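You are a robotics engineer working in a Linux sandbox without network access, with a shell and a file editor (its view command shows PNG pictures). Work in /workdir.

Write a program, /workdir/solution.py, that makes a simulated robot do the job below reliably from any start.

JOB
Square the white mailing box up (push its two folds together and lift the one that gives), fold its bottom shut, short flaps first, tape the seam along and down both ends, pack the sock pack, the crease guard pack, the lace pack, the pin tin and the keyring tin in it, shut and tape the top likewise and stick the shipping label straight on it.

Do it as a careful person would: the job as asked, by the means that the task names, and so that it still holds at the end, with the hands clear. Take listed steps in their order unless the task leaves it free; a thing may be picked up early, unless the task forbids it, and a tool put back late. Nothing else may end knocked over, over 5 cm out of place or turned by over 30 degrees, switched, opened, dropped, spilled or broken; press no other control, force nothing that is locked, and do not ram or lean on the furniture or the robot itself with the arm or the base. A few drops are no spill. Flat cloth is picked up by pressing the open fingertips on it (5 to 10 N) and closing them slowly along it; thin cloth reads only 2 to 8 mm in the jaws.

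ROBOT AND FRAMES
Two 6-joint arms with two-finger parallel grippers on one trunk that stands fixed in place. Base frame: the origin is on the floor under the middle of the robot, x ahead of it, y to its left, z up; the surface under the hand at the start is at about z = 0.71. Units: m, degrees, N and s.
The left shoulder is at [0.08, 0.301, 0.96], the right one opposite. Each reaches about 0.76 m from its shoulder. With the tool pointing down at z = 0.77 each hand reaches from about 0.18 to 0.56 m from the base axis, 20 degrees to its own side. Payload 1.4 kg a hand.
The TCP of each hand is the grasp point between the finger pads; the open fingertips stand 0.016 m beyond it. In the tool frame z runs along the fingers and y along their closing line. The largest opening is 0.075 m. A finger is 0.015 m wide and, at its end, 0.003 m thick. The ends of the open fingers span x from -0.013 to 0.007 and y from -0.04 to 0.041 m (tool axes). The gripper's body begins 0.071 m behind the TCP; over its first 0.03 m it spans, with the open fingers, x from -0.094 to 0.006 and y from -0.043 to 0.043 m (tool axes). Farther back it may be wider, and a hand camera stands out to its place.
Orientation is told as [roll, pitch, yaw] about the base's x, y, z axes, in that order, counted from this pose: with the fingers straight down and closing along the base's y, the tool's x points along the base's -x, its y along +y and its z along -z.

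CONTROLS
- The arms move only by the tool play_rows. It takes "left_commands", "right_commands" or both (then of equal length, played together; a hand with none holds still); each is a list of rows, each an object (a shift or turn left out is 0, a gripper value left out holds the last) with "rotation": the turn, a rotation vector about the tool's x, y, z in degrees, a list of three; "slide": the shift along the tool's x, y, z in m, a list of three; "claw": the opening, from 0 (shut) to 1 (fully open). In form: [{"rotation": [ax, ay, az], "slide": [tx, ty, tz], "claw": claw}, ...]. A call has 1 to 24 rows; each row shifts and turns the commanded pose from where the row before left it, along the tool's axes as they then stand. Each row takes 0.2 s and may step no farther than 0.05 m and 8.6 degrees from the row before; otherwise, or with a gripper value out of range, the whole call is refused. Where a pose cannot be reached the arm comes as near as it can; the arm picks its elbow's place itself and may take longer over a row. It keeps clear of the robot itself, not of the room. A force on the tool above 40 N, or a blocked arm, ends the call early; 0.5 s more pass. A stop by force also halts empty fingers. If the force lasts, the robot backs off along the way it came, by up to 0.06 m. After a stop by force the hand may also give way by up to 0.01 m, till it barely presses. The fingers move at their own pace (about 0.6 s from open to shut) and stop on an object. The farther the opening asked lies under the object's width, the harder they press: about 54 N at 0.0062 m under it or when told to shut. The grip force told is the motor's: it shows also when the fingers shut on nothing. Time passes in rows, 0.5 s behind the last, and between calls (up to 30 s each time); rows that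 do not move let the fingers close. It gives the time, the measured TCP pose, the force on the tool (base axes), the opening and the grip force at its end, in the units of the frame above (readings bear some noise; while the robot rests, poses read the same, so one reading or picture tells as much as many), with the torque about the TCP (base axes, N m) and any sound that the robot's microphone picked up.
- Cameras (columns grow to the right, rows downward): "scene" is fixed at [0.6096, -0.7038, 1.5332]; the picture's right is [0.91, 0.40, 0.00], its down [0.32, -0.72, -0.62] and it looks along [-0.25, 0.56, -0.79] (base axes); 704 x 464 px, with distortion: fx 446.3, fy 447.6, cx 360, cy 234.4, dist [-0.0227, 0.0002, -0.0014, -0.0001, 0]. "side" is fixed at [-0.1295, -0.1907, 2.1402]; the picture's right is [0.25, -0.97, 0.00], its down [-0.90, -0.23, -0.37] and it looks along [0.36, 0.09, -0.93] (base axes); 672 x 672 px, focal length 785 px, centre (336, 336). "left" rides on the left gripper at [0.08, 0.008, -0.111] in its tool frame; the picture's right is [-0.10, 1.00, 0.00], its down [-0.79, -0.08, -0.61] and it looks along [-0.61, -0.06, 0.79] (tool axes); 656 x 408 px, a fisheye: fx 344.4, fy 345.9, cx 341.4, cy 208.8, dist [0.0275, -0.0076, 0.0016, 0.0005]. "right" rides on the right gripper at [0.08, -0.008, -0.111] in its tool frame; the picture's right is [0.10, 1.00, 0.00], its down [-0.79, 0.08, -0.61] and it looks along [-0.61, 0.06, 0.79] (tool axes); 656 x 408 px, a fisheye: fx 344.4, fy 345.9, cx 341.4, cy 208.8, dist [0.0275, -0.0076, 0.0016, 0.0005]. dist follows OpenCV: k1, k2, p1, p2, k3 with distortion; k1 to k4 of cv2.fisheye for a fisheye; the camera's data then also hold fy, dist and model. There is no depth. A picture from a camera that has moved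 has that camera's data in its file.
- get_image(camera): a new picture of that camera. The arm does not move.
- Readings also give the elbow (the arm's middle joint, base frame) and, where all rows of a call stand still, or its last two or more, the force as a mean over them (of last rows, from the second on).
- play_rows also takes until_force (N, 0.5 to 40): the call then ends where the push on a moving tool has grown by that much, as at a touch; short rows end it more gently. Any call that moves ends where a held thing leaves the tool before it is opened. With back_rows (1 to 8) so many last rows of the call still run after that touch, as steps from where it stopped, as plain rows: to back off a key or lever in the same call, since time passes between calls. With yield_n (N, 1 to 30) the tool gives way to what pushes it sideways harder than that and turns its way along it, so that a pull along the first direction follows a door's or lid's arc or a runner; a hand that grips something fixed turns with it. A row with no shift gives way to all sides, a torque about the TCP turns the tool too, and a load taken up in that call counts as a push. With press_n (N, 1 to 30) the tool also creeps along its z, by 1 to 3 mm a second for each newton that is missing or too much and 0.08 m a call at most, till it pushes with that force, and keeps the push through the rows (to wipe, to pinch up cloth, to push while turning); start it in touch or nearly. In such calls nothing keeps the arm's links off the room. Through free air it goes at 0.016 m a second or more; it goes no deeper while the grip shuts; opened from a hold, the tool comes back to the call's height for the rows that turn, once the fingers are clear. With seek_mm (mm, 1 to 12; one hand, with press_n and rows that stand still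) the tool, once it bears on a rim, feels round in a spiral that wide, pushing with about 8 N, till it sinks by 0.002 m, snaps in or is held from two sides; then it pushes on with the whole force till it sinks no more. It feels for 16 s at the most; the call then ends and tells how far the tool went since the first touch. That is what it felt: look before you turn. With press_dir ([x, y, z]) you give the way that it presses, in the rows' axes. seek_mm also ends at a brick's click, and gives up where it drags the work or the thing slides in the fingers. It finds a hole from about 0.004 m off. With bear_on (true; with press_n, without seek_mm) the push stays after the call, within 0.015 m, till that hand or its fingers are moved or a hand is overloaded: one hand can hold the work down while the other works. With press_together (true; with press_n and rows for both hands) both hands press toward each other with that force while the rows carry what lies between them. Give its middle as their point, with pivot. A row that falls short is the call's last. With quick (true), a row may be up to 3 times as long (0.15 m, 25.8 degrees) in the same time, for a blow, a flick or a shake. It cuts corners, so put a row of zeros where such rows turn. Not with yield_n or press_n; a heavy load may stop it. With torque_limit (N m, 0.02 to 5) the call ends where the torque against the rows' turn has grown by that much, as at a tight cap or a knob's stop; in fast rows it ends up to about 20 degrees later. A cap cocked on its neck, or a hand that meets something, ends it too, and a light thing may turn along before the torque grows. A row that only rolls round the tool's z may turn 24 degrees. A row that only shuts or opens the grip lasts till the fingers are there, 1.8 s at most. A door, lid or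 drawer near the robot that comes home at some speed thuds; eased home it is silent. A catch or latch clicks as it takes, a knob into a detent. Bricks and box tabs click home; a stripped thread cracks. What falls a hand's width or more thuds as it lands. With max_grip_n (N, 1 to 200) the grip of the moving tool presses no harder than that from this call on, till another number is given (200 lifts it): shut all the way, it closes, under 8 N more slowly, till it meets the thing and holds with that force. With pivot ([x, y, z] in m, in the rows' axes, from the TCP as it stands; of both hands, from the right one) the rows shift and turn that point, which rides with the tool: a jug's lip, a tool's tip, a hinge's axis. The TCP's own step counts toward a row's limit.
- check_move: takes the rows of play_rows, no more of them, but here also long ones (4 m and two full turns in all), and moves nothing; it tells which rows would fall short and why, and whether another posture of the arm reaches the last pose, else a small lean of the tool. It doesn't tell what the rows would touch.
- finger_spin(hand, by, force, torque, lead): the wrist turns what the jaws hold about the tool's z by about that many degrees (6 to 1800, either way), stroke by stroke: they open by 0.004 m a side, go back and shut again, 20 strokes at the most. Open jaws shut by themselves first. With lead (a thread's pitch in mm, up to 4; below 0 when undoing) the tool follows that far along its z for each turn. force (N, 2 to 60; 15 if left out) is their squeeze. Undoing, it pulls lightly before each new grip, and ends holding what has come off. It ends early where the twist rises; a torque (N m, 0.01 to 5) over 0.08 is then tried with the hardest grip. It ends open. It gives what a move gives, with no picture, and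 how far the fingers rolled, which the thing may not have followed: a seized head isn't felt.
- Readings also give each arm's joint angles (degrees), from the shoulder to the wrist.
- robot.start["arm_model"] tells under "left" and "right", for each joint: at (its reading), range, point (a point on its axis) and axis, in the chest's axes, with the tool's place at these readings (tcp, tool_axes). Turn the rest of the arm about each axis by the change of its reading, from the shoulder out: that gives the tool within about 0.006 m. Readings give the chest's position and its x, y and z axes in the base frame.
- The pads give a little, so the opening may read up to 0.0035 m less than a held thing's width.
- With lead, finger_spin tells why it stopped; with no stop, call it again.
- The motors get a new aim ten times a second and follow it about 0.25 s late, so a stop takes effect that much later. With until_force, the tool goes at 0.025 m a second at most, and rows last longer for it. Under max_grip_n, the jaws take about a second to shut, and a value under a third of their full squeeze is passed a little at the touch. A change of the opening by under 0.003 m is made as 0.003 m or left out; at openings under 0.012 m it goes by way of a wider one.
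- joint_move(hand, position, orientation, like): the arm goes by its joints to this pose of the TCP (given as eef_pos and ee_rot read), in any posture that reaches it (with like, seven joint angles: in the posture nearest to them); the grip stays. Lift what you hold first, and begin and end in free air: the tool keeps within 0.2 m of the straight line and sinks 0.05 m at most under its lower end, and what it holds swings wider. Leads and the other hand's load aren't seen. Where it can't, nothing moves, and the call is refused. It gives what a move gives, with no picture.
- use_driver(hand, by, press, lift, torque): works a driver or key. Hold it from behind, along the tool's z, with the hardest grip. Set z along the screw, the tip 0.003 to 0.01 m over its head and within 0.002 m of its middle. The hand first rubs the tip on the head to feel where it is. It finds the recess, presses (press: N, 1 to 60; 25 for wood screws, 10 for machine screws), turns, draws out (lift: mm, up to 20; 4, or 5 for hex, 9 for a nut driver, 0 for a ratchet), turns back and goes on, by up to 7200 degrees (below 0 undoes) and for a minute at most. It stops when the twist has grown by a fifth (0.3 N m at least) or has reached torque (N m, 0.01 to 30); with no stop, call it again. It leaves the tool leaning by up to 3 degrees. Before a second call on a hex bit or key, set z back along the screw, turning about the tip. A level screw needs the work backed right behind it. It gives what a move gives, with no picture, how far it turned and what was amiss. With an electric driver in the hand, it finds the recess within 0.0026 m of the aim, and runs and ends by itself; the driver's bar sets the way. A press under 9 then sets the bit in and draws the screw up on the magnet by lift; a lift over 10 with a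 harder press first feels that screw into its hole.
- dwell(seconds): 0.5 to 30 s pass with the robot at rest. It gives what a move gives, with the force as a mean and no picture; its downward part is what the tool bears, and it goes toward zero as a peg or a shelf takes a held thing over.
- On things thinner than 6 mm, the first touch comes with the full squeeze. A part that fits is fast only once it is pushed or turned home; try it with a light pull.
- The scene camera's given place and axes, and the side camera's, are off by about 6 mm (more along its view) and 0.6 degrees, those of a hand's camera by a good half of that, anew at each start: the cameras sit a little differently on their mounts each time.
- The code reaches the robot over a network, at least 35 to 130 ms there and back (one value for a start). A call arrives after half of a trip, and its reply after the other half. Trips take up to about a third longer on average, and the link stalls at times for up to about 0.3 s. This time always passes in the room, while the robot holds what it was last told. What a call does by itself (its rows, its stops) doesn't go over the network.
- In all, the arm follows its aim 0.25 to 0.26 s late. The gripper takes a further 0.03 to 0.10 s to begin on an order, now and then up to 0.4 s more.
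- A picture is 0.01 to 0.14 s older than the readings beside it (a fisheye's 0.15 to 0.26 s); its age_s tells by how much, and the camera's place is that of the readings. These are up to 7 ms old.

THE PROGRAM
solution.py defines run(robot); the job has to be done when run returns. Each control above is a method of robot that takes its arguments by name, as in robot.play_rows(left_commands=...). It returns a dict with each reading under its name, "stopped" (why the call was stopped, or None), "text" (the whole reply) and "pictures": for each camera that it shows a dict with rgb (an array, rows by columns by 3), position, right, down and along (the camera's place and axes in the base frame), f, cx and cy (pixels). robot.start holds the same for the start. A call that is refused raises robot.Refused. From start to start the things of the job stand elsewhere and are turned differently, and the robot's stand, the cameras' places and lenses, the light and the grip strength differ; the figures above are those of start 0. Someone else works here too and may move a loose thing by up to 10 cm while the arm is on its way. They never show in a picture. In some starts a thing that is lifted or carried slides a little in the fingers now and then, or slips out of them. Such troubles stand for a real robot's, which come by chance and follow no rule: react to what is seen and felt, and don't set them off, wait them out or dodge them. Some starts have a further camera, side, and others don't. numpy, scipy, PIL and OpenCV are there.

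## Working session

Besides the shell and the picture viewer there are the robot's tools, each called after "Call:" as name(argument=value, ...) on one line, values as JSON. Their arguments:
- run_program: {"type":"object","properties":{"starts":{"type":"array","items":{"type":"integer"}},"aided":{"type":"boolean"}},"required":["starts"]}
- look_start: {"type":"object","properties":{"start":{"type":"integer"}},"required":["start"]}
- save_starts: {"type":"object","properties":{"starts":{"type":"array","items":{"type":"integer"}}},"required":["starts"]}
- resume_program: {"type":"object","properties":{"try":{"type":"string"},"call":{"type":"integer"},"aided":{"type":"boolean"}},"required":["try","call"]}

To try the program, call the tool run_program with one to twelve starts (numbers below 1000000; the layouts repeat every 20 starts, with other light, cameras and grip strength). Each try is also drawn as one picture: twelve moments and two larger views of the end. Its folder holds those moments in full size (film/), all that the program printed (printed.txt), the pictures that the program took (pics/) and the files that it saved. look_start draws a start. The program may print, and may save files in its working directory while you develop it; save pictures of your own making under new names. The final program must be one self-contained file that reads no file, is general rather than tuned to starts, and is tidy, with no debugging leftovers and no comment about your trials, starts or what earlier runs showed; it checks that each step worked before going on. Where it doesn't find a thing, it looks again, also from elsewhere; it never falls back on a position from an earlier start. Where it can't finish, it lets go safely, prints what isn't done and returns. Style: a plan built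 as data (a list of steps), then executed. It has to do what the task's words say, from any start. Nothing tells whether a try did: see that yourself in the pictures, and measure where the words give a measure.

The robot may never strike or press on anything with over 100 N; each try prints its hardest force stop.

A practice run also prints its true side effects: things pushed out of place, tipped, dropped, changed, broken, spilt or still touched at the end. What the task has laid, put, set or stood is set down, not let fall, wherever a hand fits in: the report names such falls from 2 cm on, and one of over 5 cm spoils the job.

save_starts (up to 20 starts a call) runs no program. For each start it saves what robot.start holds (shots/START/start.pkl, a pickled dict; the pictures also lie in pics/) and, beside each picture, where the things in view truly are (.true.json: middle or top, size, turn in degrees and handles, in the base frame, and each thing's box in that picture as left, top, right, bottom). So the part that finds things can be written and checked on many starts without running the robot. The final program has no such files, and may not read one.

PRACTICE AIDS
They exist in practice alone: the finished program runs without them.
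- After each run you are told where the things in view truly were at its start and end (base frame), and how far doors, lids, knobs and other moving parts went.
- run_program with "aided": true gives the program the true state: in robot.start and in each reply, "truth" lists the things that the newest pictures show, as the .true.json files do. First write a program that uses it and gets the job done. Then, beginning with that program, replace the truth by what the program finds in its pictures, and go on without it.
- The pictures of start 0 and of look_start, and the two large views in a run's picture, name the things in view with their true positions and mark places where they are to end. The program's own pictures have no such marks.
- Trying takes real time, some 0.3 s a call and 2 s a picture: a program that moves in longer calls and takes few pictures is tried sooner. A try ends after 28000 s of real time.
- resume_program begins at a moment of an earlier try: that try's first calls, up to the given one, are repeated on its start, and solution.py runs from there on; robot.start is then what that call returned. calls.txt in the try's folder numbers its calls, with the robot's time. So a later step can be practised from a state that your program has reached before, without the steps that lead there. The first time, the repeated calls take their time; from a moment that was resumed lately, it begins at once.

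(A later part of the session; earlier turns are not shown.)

```bash
cd /workdir; ls src dev tools; wc -l src/*
```

```text
dev:
a1.py
a10.py
a2.py
a3.py
a4.py
a5.py
a6.py
a7.py
a8.py
a9.py
b1.py
b2.py
b3.py
b4.py
cam.py
e1.py
e2.py
env.py
hooks.py
kin.py
lib0.py
lib1.py
ortho.py
sfm.py
t1.py
t2.py
t3.py
x1.py
x2.py
x3.py
x4.py
x5.py
x6.py
x7.py
x8.py
x9.py

src:
10_kinematics.py
20_cameras.py
30_body.py
40_room.py
50_moves.py
60_box.py

tools:
build.py
mont.py
p
v
  268 src/10_kinematics.py
  214 src/20_cameras.py
  188 src/30_body.py
  134 src/40_room.py
   76 src/50_moves.py
   77 src/60_box.py
  957 total
```

```bash
cd /workdir; cat src/10_kinematics.py src/30_body.py
```

```text
from functools import partial

import cv2
import numpy as np
import scipy.sparse as sparse
from scipy.optimize import least_squares
from scipy.sparse.csgraph import connected_components
from scipy.spatial.transform import Rotation

cv2.setNumThreads(1)

# ---------------------------------------------------------------- geometry (m, degrees)

TABLE = 0.71
X, Y, Z = np.eye(3)
HANDS = ('left', 'right')
SIDE = {'left': 1.0, 'right': -1.0}
OTHER = {'left': 'right', 'right': 'left'}


class Failed(Exception):
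    """A step did not reach its aim."""


def vec(*values):
    return np.array(values, float)


def unit(v):
    return v / np.linalg.norm(v, axis=-1, keepdims=True)


def sin(angle):
    return np.sin(np.radians(angle))


def cos(angle):
    return np.cos(np.radians(angle))


def angle_of(x, y):
    return np.degrees(np.arctan2(y, x))


def heading(v):
    return angle_of(v[..., 0], v[..., 1])


def wrap(angle, period=360.0):
    return (angle + period / 2) % period - period / 2


def triple(*parts):
    """Vectors from their components, any of which may be an array."""
    return np.stack(np.broadcast_arrays(*parts), axis=-1).astype(float)


def times(amount, direction):
    return np.asarray(amount, float)[..., None] * direction


def dot(a, b):
    return np.sum(a * b, axis=-1)


def cross(a, b):
    return a[..., [1, 2, 0]] * b[..., [2, 0, 1]] - a[..., [2, 0, 1]] * b[..., [1, 2, 0]]


def rotated(R, v):
    return (R @ np.asarray(v, float)[..., None])[..., 0]


def about_axis(k, angle):
    i, j = (k + 1) % 3, (k + 2) % 3
    R = np.zeros(np.shape(angle) + (3, 3))
    R[..., k, k] = 1
    R[..., i, i] = R[..., j, j] = cos(angle)
    R[..., j, i] = sin(angle)
    R[..., i, j] = -R[..., j, i]
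    return R


rx, ry, rz = (partial(about_axis, k) for k in range(3))


def turn(rotation_vector):
    return cv2.Rodrigues(np.radians(np.asarray(rotation_vector, float)))[0]


def turn_vector(R):
    return Rotation.from_matrix(R).as_rotvec(degrees=True)


class Pose:
    """A place p and axes R, or arrays of them; `a @ b` chains poses and `a(points)` carries points."""

    def __init__(self, p=(0, 0, 0), R=np.eye(3)):
        self.p, self.R = np.array(p, float), R

    def __matmul__(self, other):
        return Pose(self(other.p), self.R @ other.R)

    def __call__(self, points):
        return rotated(self.R, points) + self.p

    def __getitem__(self, index):
        shape = np.broadcast_shapes(self.p.shape[:-1], self.R.shape[:-2])
        return Pose(np.broadcast_to(self.p, shape + (3,))[index], np.broadcast_to(self.R, shape + (3, 3))[index])

    def axis(self, k):
        return self.R[..., k]

    def inverse(self):
        back = np.swapaxes(self.R, -1, -2)
        return Pose(-rotated(back, self.p), back)

    def shifted(self, by):
        return Pose(self.p + by, self.R)

    def turned(self, R, about):
        return Pose(about + rotated(R, self.p - about), R @ self.R)

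    def toward(self, other, share):
        return Pose(self.p + share * (other.p - self.p), self.R @ turn(share * turn_vector(self.R.T @ other.R)))

    def gap(self, other):
        angle = np.degrees(np.arccos(np.clip((np.sum(self.R * other.R) - 1) / 2, -1, 1)))
        return np.linalg.norm(self.p - other.p), angle


def tool_axes(roll=0.0, pitch=0.0, yaw=0.0):
    return rz(yaw) @ ry(pitch) @ rx(roll) @ np.diag([-1.0, 1.0, -1.0])


def axes_from(z, x):
    """Axes with the given z, and with x on the side of the given x."""
    z = unit(np.asarray(z, float))
    y = unit(cross(z, np.asarray(x, float)))
    return triple(cross(y, z), y, z)


# ---------------------------------------------------------------- the arms

JOINT_LOW = vec(-148, -88, 16, -87, 3, -117)
JOINT_HIGH = vec(173, 118, 174, 87, 177, 117)
JOINT_PACE = vec(5, 4, 4, 7, 7, 7)
JOINT_LAG = vec(0, 0, 0, 1.2, 1.2, 1.2)
STIFFNESS = np.radians(vec(80, 80, 80, 10, 10, 10))
DEAD_BAND = vec(0.25, 0.95, 0.85, 0.7, 0.8, 0.55)
FLEX = vec(0.03, 0.05, 0.03, 0.47, 0.7, 0.5)
BACKLASH = vec(0.16, 0.05, 0.02, 0.02, 0.08, 0.05)
FLANGE_TO_TCP = vec(0.1663, 0, -0.044)
FLANGE_TO_TOOL = np.array([[0, 0, 1.0], [0, 1, 0], [-1, 0, 0]])


def shoulder(hand):
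    return vec(0.06, 0.3 * SIDE[hand], 0.96)


def chain(hand, q):
    """The tool's pose, and a point on each joint's axis and that axis."""
    s = SIDE[hand]
    q = np.moveaxis(q, -1, 0)
    base = rz(-s * q[0])
    upper = base @ ry(q[1])
    fore = base @ ry(q[1] + q[2] - 90)
    wrist = base @ ry(q[1] + q[2] + q[3] - 90)
    neck = wrist @ rz(s * (q[4] - 90))
    flange = neck @ rx(-s * q[5])
    links = shoulder(hand), 0.02 * base[..., 0], 0.264 * upper[..., 2], fore @ vec(0.245, 0, 0.06), 0.074 * wrist[..., 0], 0 * Z
    points = np.cumsum(np.swapaxes(triple(*links), -1, -2), axis=-2)
    axes = triple(-s * Z, base[..., 1], base[..., 1], base[..., 1], s * wrist[..., 2], -s * neck[..., 0])
    return Pose(points[..., 5, :] + flange @ FLANGE_TO_TCP, flange @ FLANGE_TO_TOOL), points, np.swapaxes(axes, -1, -2)


def forward(hand, q):
    return chain(hand, q)[0]


def inverse(hand, pose):
    """Joint angles for a tool pose; out of reach they lie beyond the joints' limits."""
    s = SIDE[hand]
    flange = pose.R @ FLANGE_TO_TOOL.T
    centre = pose.p - flange @ FLANGE_TO_TCP - shoulder(hand)
    yaw = heading(centre)
    M = rz(-yaw) @ flange
    swing = np.degrees(np.arcsin(np.clip(M[..., 1, 0], -1, 1)))
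    pitch = wrap(angle_of(M[..., 0, 0], -M[..., 2, 0]) - 60) + 60
    out = np.hypot(centre[..., 0], centre[..., 1]) - 0.02 - 0.074 * cos(pitch)
    up = centre[..., 2] + 0.074 * sin(pitch)
    upper, fore = 0.264, np.hypot(0.245, 0.06)
    c = (out ** 2 + up ** 2 - upper ** 2 - fore ** 2) / (2 * upper * fore)
    bend = np.degrees(np.arccos(np.clip(c, -1, 1)) - np.arccosh(np.maximum(c, 1)))
    lean = angle_of(up, out) - angle_of(upper + fore * cos(bend), fore * sin(bend))
    elbow = bend + angle_of(0.245, 0.06)
    return triple(-s * yaw, lean, elbow, pitch - lean - elbow + 90, 90 + s * swing, -s * angle_of(M[..., 1, 1], -M[..., 1, 2]))


def joint_margin(q):
    return np.minimum(q - JOINT_LOW, JOINT_HIGH - q).min(axis=-1)


def joint_torques(hand, q, forces):
    """Torques of forces (base axes) at points (tool axes) about the six joints."""
    tool, points, axes = chain(hand, q)
    return sum((np.sum(cross(tool(at) - points, force) * axes, axis=1) for at, force in forces), np.zeros(6))


def own_weight_torques(hand, q):
    tool, points, axes = chain(hand, q)
    centres = np.vstack([(points[1:4] + points[2:5]) / 2, points[4] + 0.04 * tool.R[:, 2], tool((-0.029, 0, -0.09))])
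    weights = np.triu(np.ones((6, 6)))[:, 1:] * vec(11.8, 9.8, 3.9, 3.4, 5.9)
    levers = weights @ centres - weights.sum(axis=1)[:, None] * points
    return np.sum(cross(levers, -Z) * axes, axis=1)


class Arm:
    """What is known of one arm: its calibration, its readings, its last command and its load."""

    def __init__(self, hand, reply):
        self.hand = hand
        self.offsets = np.zeros(6)
        self.base = Pose()
        self.mount = None
        self.carried = []
        self.pushing = []
        self.trim = np.zeros(6)
        self.slide = np.zeros(6)
        self.read(reply)
        self.aim = self.reading
        self.goal = self.q

    def read(self, reply):
        self.reading = Pose(reply[self.hand + '_eef_pos'], tool_axes(*reply[self.hand + '_ee_rot']))
        self.q = np.delete(np.array(reply[self.hand + '_joint angles'], float), 2)
        self.width = reply[self.hand + '_width']
        self.force = np.array(reply[self.hand + '_ft_force'])
        self.torque = np.array(reply[self.hand + '_ft_torque'])

    def felt_command(self):
        """The motor angles that are being asked for, reckoned from the torques that the motors give."""
        tool, points, axes = chain(self.hand, self.q)
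        return self.q - (cross(axes, tool.p - points) @ self.force + axes @ self.torque) / STIFFNESS

    def load(self, q):
        """Joint torques from what the hand carries and from what it pushes on."""
        return joint_torques(self.hand, q, self.carried + [(at, -force) for at, force in self.pushing])

    def sag(self, q):
        return FLEX * (own_weight_torques(self.hand, q) + self.load(q))

    def link_angles(self):
        return self.q + self.sag(self.q) - BACKLASH * self.slide

    def pose_at(self, q):
        return self.base @ forward(self.hand, q + self.offsets + self.sag(q))

    @property
    def pose(self):
        return self.base @ forward(self.hand, self.link_angles() + self.offsets)

    def roughly(self, poses):
        return inverse(self.hand, self.base.inverse() @ poses) - self.offsets

    def solve(self, pose):
        q = self.roughly(pose)
        return q - self.sag(q)


# ---------------------------------------------------------------- moving and looking

def straight(start, end, step=0.03, swing=6.0):
    """Poses along a straight line, without the first."""
    distance, angle = start.gap(end)
    count = max(1, int(np.ceil(max(distance / step, angle / swing))))
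    return [start.toward(end, i / count) for i in range(1, count + 1)]


def stretched(path, count):
    """A path of joint angles spread over `count` rows, without its first point."""
    path = np.array(path)
    at = np.linspace(0, len(path) - 1, count + 1)[1:]
    return np.column_stack([np.interp(at, np.arange(len(path)), column) for column in path.T])


class Body:
    """Both arms and all cameras. Poses given to it are true poses; it allows for friction and load."""

    def __init__(self, robot):
        self.robot = robot
        self.arms = {hand: Arm(hand, robot.start) for hand in HANDS}
        self.fixed = {name: View(name, data).pose for name, data in robot.start['pictures'].items() if name not in HANDS}
        self.interrupted = None

    def call(self, control, **arguments):
        reply = getattr(self.robot, control)(**arguments)
        for arm in self.arms.values():
            arm.read(reply)
        return reply

    def pose(self, hand):
        return self.arms[hand].pose

    def goal(self, hand):
        return self.arms[hand].pose_at(self.arms[hand].goal)

    def commands(self, hand, goals):
        """Motor poses that bring the joints to `goals`, a row each. The slow wrist joints are led."""
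        arm, out = self.arms[hand], []
        pace = np.gradient(np.vstack([arm.goal, goals]), axis=0)[1:]
        pace[-1] = 0
        for q, lead in zip(goals, np.clip(pace * JOINT_LAG, -4, 4)):
            arm.slide = np.clip(arm.slide + (q - arm.goal) / 0.3, -1, 1)
            arm.goal = q
            motors = q + lead + DEAD_BAND * arm.slide - arm.load(q) / STIFFNESS + arm.trim
            out.append(forward(hand, np.clip(motors, JOINT_LOW, JOINT_HIGH)))
        return out

    def play(self, goals, claw=None, rest=0, **options):
        """Run joint goals, a row each, on one or both arms. False if the robot cut the move short."""
        count = max(len(path) for path in goals.values())
        goals = {hand: stretched([self.arms[hand].goal, *path], count) for hand, path in goals.items()}
        parts = np.array_split(np.arange(count), int(np.ceil((count + rest) / 22)))
        for part in parts:
            rows = self.rows({hand: path[part] for hand, path in goals.items()})
            for hand in rows:
                rows[hand] += [{} for _ in range(rest if part is parts[-1] else 0)]
                if claw is not None:
                    rows[hand][0]['claw'] = float(np.clip(claw / 0.075, 0, 1))
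            if not self.send(rows, **options):
                return False
        return True

    def rows(self, goals):
        aims = {hand: [self.arms[hand].aim] + self.commands(hand, path) for hand, path in goals.items()}
        rows = {hand: [] for hand in goals}
        for steps in zip(*(zip(a, a[1:]) for a in aims.values())):
            gaps = [start.gap(end) for start, end in steps]
            parts = max(1, *(int(np.ceil(max(distance / 0.048, angle / 8.4))) for distance, angle in gaps))
            for hand, (start, end) in zip(aims, steps):
                between = [start.toward(end, k / parts) for k in range(parts)] + [end]
                for before, after in zip(between, between[1:]):
                    change = before.inverse() @ after
                    rows[hand].append({'slide': change.p.tolist(), 'rotation': turn_vector(change.R).tolist()})
                self.arms[hand].aim = end
        return rows

    def send(self, rows, **options):
        for first in range(0, max(map(len, rows.values())), 24):
            reply = self.call('play_rows', **{h + '_commands': r[first:first + 24] for h, r in rows.items()}, **options)
            short = [f'{key}: {value}' for key, value in reply.items() if 'out of reach' in key or 'short' in key]
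            if reply['stopped'] or short:
                self.interrupted = reply['stopped'] or short[0]
                for hand in rows:
                    self.take_up(hand)
                return False
        return True

    def press_together(self, force, rows):
        """Push the hands toward each other, with more force than their rows could ask for."""
        still = [{} for _ in range(rows)]
        self.call('play_rows', left_commands=still, right_commands=still, press_n=force, press_together=True)
        self.call('dwell', seconds=0.5)
        for hand, arm in self.arms.items():
            arm.aim = forward(hand, arm.felt_command())

    def take_up(self, hand):
        """Make the robot's commanded pose known again after it changed it by itself."""
        arm = self.arms[hand]
        reply = self.call('dwell', seconds=0.5)
        arm.aim, arm.goal, arm.trim, arm.slide = arm.reading, arm.q, np.zeros(6), np.zeros(6)
        try:
            self.call('joint_move', hand=hand, position=list(reply[hand + '_eef_pos']),
                      orientation=list(reply[hand + '_ee_rot']), like=list(reply[hand + '_joint angles']))
        except self.robot.Refused:
            pass

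    def joint_path(self, hand, poses):
        goals = [self.arms[hand].solve(pose) for pose in poses]
        if min(joint_margin(q) for q in goals) < -1.5:
            raise Failed(f'the {hand} hand cannot reach where it has to go')
        return goals

    def follow(self, paths, **options):
        """Run tool poses, a row each."""
        return self.play({hand: self.joint_path(hand, poses) for hand, poses in paths.items()}, **options)

    def move(self, targets, step=0.03, swing=6.0, **options):
        """Straight lines to the targets."""
        return self.follow({hand: straight(self.goal(hand), pose, step, swing) for hand, pose in targets.items()}, **options)

    def swing(self, targets, **options):
        """To the targets with every joint turning evenly."""
        paths = {}
        for hand, pose in targets.items():
            start, end = self.arms[hand].goal, self.joint_path(hand, [pose])[0]
            paths[hand] = stretched([start, end], max(1, int(np.ceil(np.max(np.abs(end - start) / JOINT_PACE)))))
        return self.play(paths, **options)

    def settle(self, hands, within=0.0015, tries=4):
        """Correct the commands until the joints stand at their goals. True if they do."""
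        self.play({hand: [self.arms[hand].goal] for hand in hands}, rest=1)
        for _ in range(tries):
            off = {}
            for hand in hands:
                arm = self.arms[hand]
                distance, angle = forward(hand, arm.goal).gap(arm.reading)
                if distance > within or angle > 400 * within:
                    miss = np.clip(arm.goal - arm.q, -6, 6)
                    fix = np.abs(miss) > 0.15
                    arm.trim = arm.trim + 0.85 * miss * fix
                    arm.slide = np.where(fix, np.sign(miss), arm.slide)
                    off[hand] = [arm.goal]
            if not off:
                return True
            self.play(off, rest=2)
        return False

    def grip(self, hands, width, force=200):
        self.play({hand: [self.arms[hand].goal] for hand in hands}, claw=width, rest=4, max_grip_n=force)

    def look(self, name):
        view = View(name, self.robot.get_image(camera=name)['pictures'][name])
        if name in self.fixed:
            view.pose = self.fixed[name]
        elif self.arms[name].mount is not None:
            view.pose = self.pose(name) @ self.arms[name].mount
        return view


def placed(hand, x, y, z, roll=0.0, pitch=0.0, yaw=0.0):
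    """A pose given for the left hand, mirrored for the right one."""
    s = SIDE[hand]
    return Pose((x, s * y, z), tool_axes(s * roll, pitch, s * yaw))


OUTER_VIEWS = [(0.30, 0.42, 0.98, 0, 0, 0), (0.38, 0.44, 0.91, 0, 10, -55), (0.30, 0.32, 0.92, -40, -15, -30),
               (0.39, 0.36, 0.90, 10, 8, 25), (0.33, 0.36, 1.08, 0, -45, -25)]
INNER_VIEWS = [(0.30, 0.10, 0.98, 0, 0, 0), (0.33, 0.05, 0.91, -5, 0, -85), (0.33, 0.24, 0.98, 35, -25, 10),
               (0.35, 0.10, 0.90, 5, 0, 35), (0.30, 0.12, 0.95, -35, -10, 10)]
REST = (0.27, 0.45, 0.99, 0, -5, -15)


def survey(body):
    """Photograph the table from many postures and calibrate the arms by it. Gives the pictures."""
    shots = []
    body.swing({hand: placed(hand, *REST) for hand in HANDS}, claw=0.075)
    for inner in HANDS:
        for near, far in zip(INNER_VIEWS, OUTER_VIEWS):
            body.swing({inner: placed(inner, *near), OTHER[inner]: placed(OTHER[inner], *far)}, rest=5)
            for hand, arm in body.arms.items():
                shots.append((body.look(hand), arm.link_angles(), arm.reading))
        body.swing({hand: placed(hand, *REST) for hand in HANDS})
    calibrate(body.arms, shots)
    return [view for view, _, _ in shots]
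```

```bash
cd /workdir; cat src/40_room.py src/50_moves.py src/60_box.py
```

```text
# ---------------------------------------------------------------- shapes of the box, the arms and the room

CARD = 0.0035
LENGTH, WIDTH, HEIGHT, FLAP = 0.24, 0.17, 0.101, 0.085
SHORT_SIDES, LONG_SIDES = ((1, 0), (-1, 0)), ((0, 1), (0, -1))


class Block:
    def __init__(self, pose, size):
        self.pose, self.half = pose, np.array(size, float) / 2

    def moved(self, pose):
        return Block(pose @ self.pose, 2 * self.half)


def block_between(low, high):
    return Block(Pose((np.array(low) + high) / 2), np.array(high) - low)


def distances(blocks, points):
    """Signed distance of each point from the nearest block."""
    nearest = np.ones(points.shape[:-1])
    for block in blocks:
        beyond = np.abs((points - block.pose.p) @ block.pose.R) - block.half
        x, y, z = np.moveaxis(beyond, -1, 0)
        outside = np.sqrt(np.maximum(x, 0) ** 2 + np.maximum(y, 0) ** 2 + np.maximum(z, 0) ** 2)
        nearest = np.minimum(nearest, outside + np.minimum(np.maximum(np.maximum(x, y), z), 0))
    return nearest


class Box:
    """The mailing box. Its pose has x along the length and z from the bottom to the top, through the middle.

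    A side is (±1, 0) for a short wall and (0, ±1) for a long one; an end is -1 for the bottom and 1 for the top.
    `corner` is the angle between the walls, and a flap's angle is 0 when it is straight and 90 when it is shut."""

    def __init__(self, pose, corner=90.0):
        self.pose, self.corner = pose, corner
        self.flaps = {(side, end): 0.0 for side in SHORT_SIDES + LONG_SIDES for end in (-1, 1)}

    def at(self, pose):
        other = Box(pose, self.corner)
        other.flaps = dict(self.flaps)
        return other

    def wall(self, side):
        """The middle of a wall's inner face, with x along the wall and y outward; its length and its height."""
        across = vec(cos(self.corner), sin(self.corner), 0)
        along = across * side[0] if side[0] else -X * side[1]
        centre = side[0] * LENGTH / 2 * X + side[1] * WIDTH / 2 * across
        frame = Pose(centre, np.column_stack([-along, cross(Z, -along), Z]))
        return self.pose @ frame, WIDTH if side[0] else LENGTH, HEIGHT - 2 * CARD * abs(side[0])

    def flap(self, side, end, angle=None):
        """The middle of a flap's crease, with x along the crease, y outward and z toward the flap's edge."""
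        frame, _, height = self.wall(side)
        angle = self.flaps[side, end] if angle is None else angle
        return frame @ Pose(end * height / 2 * Z, ry(90 - 90 * end) @ rx(angle))

    def blocks(self):
        out = []
        for side in SHORT_SIDES + LONG_SIDES:
            frame, length, height = self.wall(side)
            out.append(Block(frame @ Pose(CARD / 2 * Y), (length, CARD, height)))
            out += [Block(self.flap(side, end) @ Pose((0, CARD / 2, FLAP / 2)), (length, CARD, FLAP)) for end in (-1, 1)]
        return out


ROBOT_BLOCKS = [block_between((-0.2, -0.38, 0.76), (0.165, 0.38, 0.87)), block_between((-0.2, -0.08, 0.7), (0.08, 0.08, 1.7))]
# Balls that fill the hand, as x, y, z in the tool's axes and a radius; a finger's y counts from its pad.
FINGER_BALLS = np.array([(-0.009, 0.001, 0.012, 0.004), (0.003, 0.001, 0.012, 0.004), (-0.014, 0.005, -0.006, 0.006),
                         (0.002, 0.005, -0.006, 0.006), (-0.027, 0.01, -0.03, 0.01), (-0.002, 0.01, -0.03, 0.01),
                         (-0.073, 0.017, -0.06, 0.014), (-0.04, 0.017, -0.06, 0.014), (-0.006, 0.017, -0.06, 0.014)])
HAND_BALLS = np.array([(x, y, -0.085, 0.016) for x in (-0.08, -0.044, -0.008) for y in (-0.03, 0.03)]
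                      + [(-0.044, 0, z, 0.033) for z in (-0.11, -0.14, -0.175)] + [(0.025, 0, -0.11, 0.012), (0.08, 0, -0.111, 0.023)])
TIP_BALLS = 8
TIP = vec(-0.003, 0, 0.016)


class Balls:
    """Balls that fill a thing: their centres, for one or many of its poses, and their radii."""

    def __init__(self, centres, radii):
        self.centres, self.radii = centres, radii

    def without_tips(self):
        return Balls(self.centres[..., TIP_BALLS:, :], self.radii[TIP_BALLS:])

    def seen_from(self, pose):
        back = pose.inverse()
        return Balls(self.centres @ np.swapaxes(back.R, -1, -2) + back.p[..., None, :], self.radii)

    def clear_of(self, blocks):
        return np.min(distances(blocks, self.centres) - self.radii, axis=-1)

    def apart_from(self, other):
        a, b = self.centres, other.centres
        squares = dot(a, a)[..., None] + dot(b, b)[..., None, :] - 2 * a @ np.swapaxes(b, -1, -2)
        return np.min(np.sqrt(np.maximum(squares, 0)) - self.radii[:, None] - other.radii, axis=(-1, -2))


def arm_balls(arm, q, width, held=None):
    """An arm from the fingertips to the elbow, with the balls of a held thing (tool axes and radius)."""
    tool, points, axes = chain(arm.hand, q + arm.offsets)
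    fingers = np.repeat(FINGER_BALLS + (0, width / 2, 0, 0), 2, axis=0)
    fingers[::2, 1] *= -1
    hand = np.vstack([fingers, HAND_BALLS] + ([] if held is None else [held]))
    elbow, wrist, neck = (points[..., k:k + 1, :] for k in (2, 3, 4))
    centres = np.concatenate([hand[:, :3] @ np.swapaxes(tool.R, -1, -2) + tool.p[..., None, :],
                              neck + 0.066 * SIDE[arm.hand] * axes[..., 4:5, :], (neck + wrist) / 2,
                              wrist + np.linspace(0, 1, 6)[:, None] * (elbow - wrist)], axis=-2)
    return Balls(centres @ arm.base.R.T + arm.base.p, np.concatenate([hand[:, 3], [0.04, 0.04], np.full(6, 0.046)]))


def touching(point, inward, R, width=0.0):
    """The tool pose whose fingertips, centred on a point of a surface, just touch that surface."""
    reach = 0.01 * np.abs(dot(R[..., 0], inward)) + (width / 2 + 0.003) * np.abs(dot(R[..., 1], inward))
    return Pose(point - rotated(R, TIP) - times(reach, inward), R)


def search(score, low, high, count=500, rounds=7):
    """The parameters between low and high with the best score, and that score. score takes rows of parameters."""
    random = np.random.default_rng(0)
    low, high = np.array(low, float), np.array(high, float)
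    tried = random.uniform(low, high, (3 * count, len(low)))
    scores = score(tried)
    for k in range(rounds):
        best = np.argsort(-scores)[:max(3, 24 >> k)]
        fresh = tried[random.choice(best, count)] + random.normal(size=(count, len(low))) * (high - low) * 0.12 * 0.68 ** k
        fresh = np.clip(fresh, low, high)
        tried, scores = np.vstack([tried[best], fresh]), np.concatenate([scores[best], score(fresh)])
    return tried[np.argmax(scores)], scores.max()


# ---------------------------------------------------------------- the workplace and free moves in it

class Bench:
    """The robot with what it knows of its workplace."""

    def __init__(self, body):
        self.body = body
        self.fixtures = []
        self.things = {}
        self.box = None
        self.held = {hand: None for hand in HANDS}

    def obstacles(self, *without):
        blocks = ROBOT_BLOCKS + self.fixtures + [b for name, thing in self.things.items() if name not in without for b in thing.blocks()]
        return blocks if 'box' in without or self.box is None else blocks + self.box.blocks()

    def balls(self, hand, q=None, width=None):
        """The arm with what it holds, where it stands unless joint angles are given."""
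        arm = self.body.arms[hand]
        return arm_balls(arm, arm.goal if q is None else q, arm.width if width is None else width, self.held[hand])

    def route(self, hand, goal, other):
        """A free path of joint angles to `goal`, straight or by way of two detours."""
        start, blocks = self.body.arms[hand].goal, self.obstacles()
        share = np.linspace(0, 1, 31)
        tents = np.array([np.interp(share, (0, 1 / 3, 2 / 3, 1), peak) for peak in ((0, 1, 0, 0), (0, 0, 1, 0))]).T

        def paths(detours):
            return start + share[:, None] * (goal - start) + tents @ detours.reshape(-1, 2, 6)

        def room(q):
            balls = self.balls(hand, q)
            return np.minimum(balls.clear_of(blocks), balls.apart_from(other) - 0.01)

        first, last = room(np.array([start, goal])) - 0.002
        wanted = np.minimum(0.025, np.minimum(first + 0.06 * share, last + 0.06 * (1 - share)))

        def score(detours):
            q = paths(detours)
            lack = np.maximum(wanted - room(q), np.maximum(-1.5 - joint_margin(q), 0) / 100).clip(0).max(axis=1)
            return -lack - np.abs(detours).mean(axis=1) * 1e-4

        detours = np.zeros(12)
        if score(detours[None])[0] < 0:
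            span = np.tile(vec(35, 40, 50, 50, 40, 40), 2)
            detours, best = search(score, -span, span, count=120)
            if best < -0.014:
                raise Failed(f'the {hand} hand finds no free way')
        path = paths(detours)[0]
        effort = np.cumsum(np.r_[0, np.max(np.abs(np.diff(path, axis=0)) / JOINT_PACE, axis=1) + 1e-6])
        at = np.linspace(0, effort[-1], int(np.ceil(effort[-1])) + 1)[1:]
        return np.column_stack([np.interp(at, effort, column) for column in path.T])

    def travel(self, targets, **options):
        """Bring the hands to poses in free air, together where they stay apart."""
        body = self.body
        goals = {hand: body.joint_path(hand, [pose])[0] for hand, pose in targets.items()}
        standing = {hand: self.balls(hand) for hand in HANDS}
        order = sorted(goals, key=lambda hand: -self.balls(hand, goals[hand]).apart_from(standing[OTHER[hand]]))
        paths = {}
        for hand in order:
            paths[hand] = self.route(hand, goals[hand], standing[OTHER[hand]])
            standing[hand] = self.balls(hand, goals[hand])
        turns = [{hand: path} for hand, path in paths.items()]
        if len(paths) == 2:
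            left, right = (self.balls(hand, stretched([body.arms[hand].goal, *paths[hand]], 30)) for hand in HANDS)
            if left.apart_from(right).min() > min(0.04, standing['left'].apart_from(standing['right']) - 0.002):
                turns = [paths]
        for moves in turns:
            if not body.play(moves, **options):
                raise Failed(f'a move through free air was stopped: {body.interrupted}')

    def retire(self, hands=HANDS):
        self.travel({hand: placed(hand, *REST) for hand in hands})


# ---------------------------------------------------------------- turning the box over

CLAMP_WIDTH, CLAMP_FORCE = 0.05, 14.0


def resting_height(R):
    """How high the middle of the box is when it rests with these axes: on a wall, on its top flaps or on its bottom."""
    if abs(R[2, 2]) < 0.7:
        return TABLE + WIDTH / 2 + CARD
    return TABLE + HEIGHT / 2 + (FLAP if R[2, 2] < 0 else CARD)


def clamp_plan(bench, hand, poses, share, spot=None):
    """Tool poses that keep both fingertips on a spot of a short wall while the box passes through `poses`."""
    arm = bench.body.arms[hand]
    end = np.sign(poses[0].axis(0)[1]) * SIDE[hand]
    blocks, own = bench.obstacles('box'), bench.box.at(Pose()).blocks()

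    def tools(rows):
        first, bulge, last, spin, across, up = rows.T[:, :, None]
        lean = first + (last - first) * share + 4 * bulge * share * (1 - share)
        points = poses(triple(end * (LENGTH / 2 + CARD), across, up))
        return touching(points, -end * poses.axis(0), poses.R @ rx(spin) @ ry(lean - 90 * end), CLAMP_WIDTH)

    def score(rows):
        q = arm.roughly(tools(rows))
        balls = bench.balls(hand, q, CLAMP_WIDTH)
        margins = joint_margin(q) / 15, balls.clear_of(blocks) / 0.02, balls.without_tips().seen_from(poses).clear_of(own) / 0.015
        jumps = np.abs(np.diff(q, axis=1)).max(axis=(1, 2))
        return np.min(margins, axis=(0, 2)) - 4 * np.abs(rows[:, 4]) - jumps / 400

    low, high = ((-0.04, -0.018), (0.04, 0.018)) if spot is None else (spot, spot)
    best, margin = search(score, (-50, -20, -50, -180, *low), (50, 20, 50, 180, *high), count=200)
    print('   clamp',hand,best,margin) #DEV
    return margin, tools(best[None])[0], best[4:]


def clamp_paths(bench, poses, share):
    """The best plans for both hands; they must press along one line, or the box would twist out."""
    choices = []
    for hand in HANDS:
        margin, path, spot = clamp_plan(bench, hand, poses, share)
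        other_margin, other_path, _ = clamp_plan(bench, OTHER[hand], poses, share, spot)
        choices.append((min(margin, other_margin), {hand: path, OTHER[hand]: other_path}))
    return max(choices, key=lambda choice: choice[0])[1]


def roll_box(bench, centre):
    """Clamp the box between both hands, roll it forward by a quarter turn and set it down at `centre`."""
    body, start = bench.body, bench.box.pose
    along = start.axis(0) * np.sign(start.axis(0)[1])
    axes = turn(90 * along) @ start.R
    goal = Pose((*centre[:2], resting_height(axes)), axes)
    high = TABLE + 0.178
    share = np.r_[0, 0, 0, np.linspace(0, 1, 13)[1:-1], 1, 1, 1]
    heights = np.r_[np.linspace(start.p[2], high - 0.02, 3), high - 0.02 * np.abs(1 - 2 * share[3:-3]) ** 3, np.linspace(high - 0.02, goal.p[2], 3)]
    steps = [start.toward(goal, s) for s in share]
    poses = Pose([(*p.p[:2], z) for p, z in zip(steps, heights)], np.array([p.R for p in steps]))
    paths = clamp_paths(bench, poses, share)
    inward = {hand: -SIDE[hand] * along for hand in HANDS}
    bench.travel({hand: paths[hand][0].shifted(-0.025 * inward[hand]) for hand in HANDS}, claw=CLAMP_WIDTH)
    body.settle(HANDS)
    body.move({hand: paths[hand][0] for hand in HANDS}, step=0.008)
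    for hand, arm in body.arms.items():
        arm.pushing = [(TIP, CLAMP_FORCE * inward[hand] + 0.55 * Z)]
    body.move({hand: paths[hand][0] for hand in HANDS}, rest=2)
    yield 'clamped'
    for part in np.array_split(np.arange(1, len(share)), 6):
        body.follow({hand: [paths[hand][k - 1].toward(paths[hand][k], s / 4) for k in part for s in (1, 2, 3, 4)] for hand in HANDS})
        yield 'rolled'
    for arm in body.arms.values():
        arm.pushing = []
    body.move({hand: paths[hand][-1].shifted(-0.025 * inward[hand]) for hand in HANDS}, step=0.006)
    bench.box.pose = goal
    yield 'released'
```

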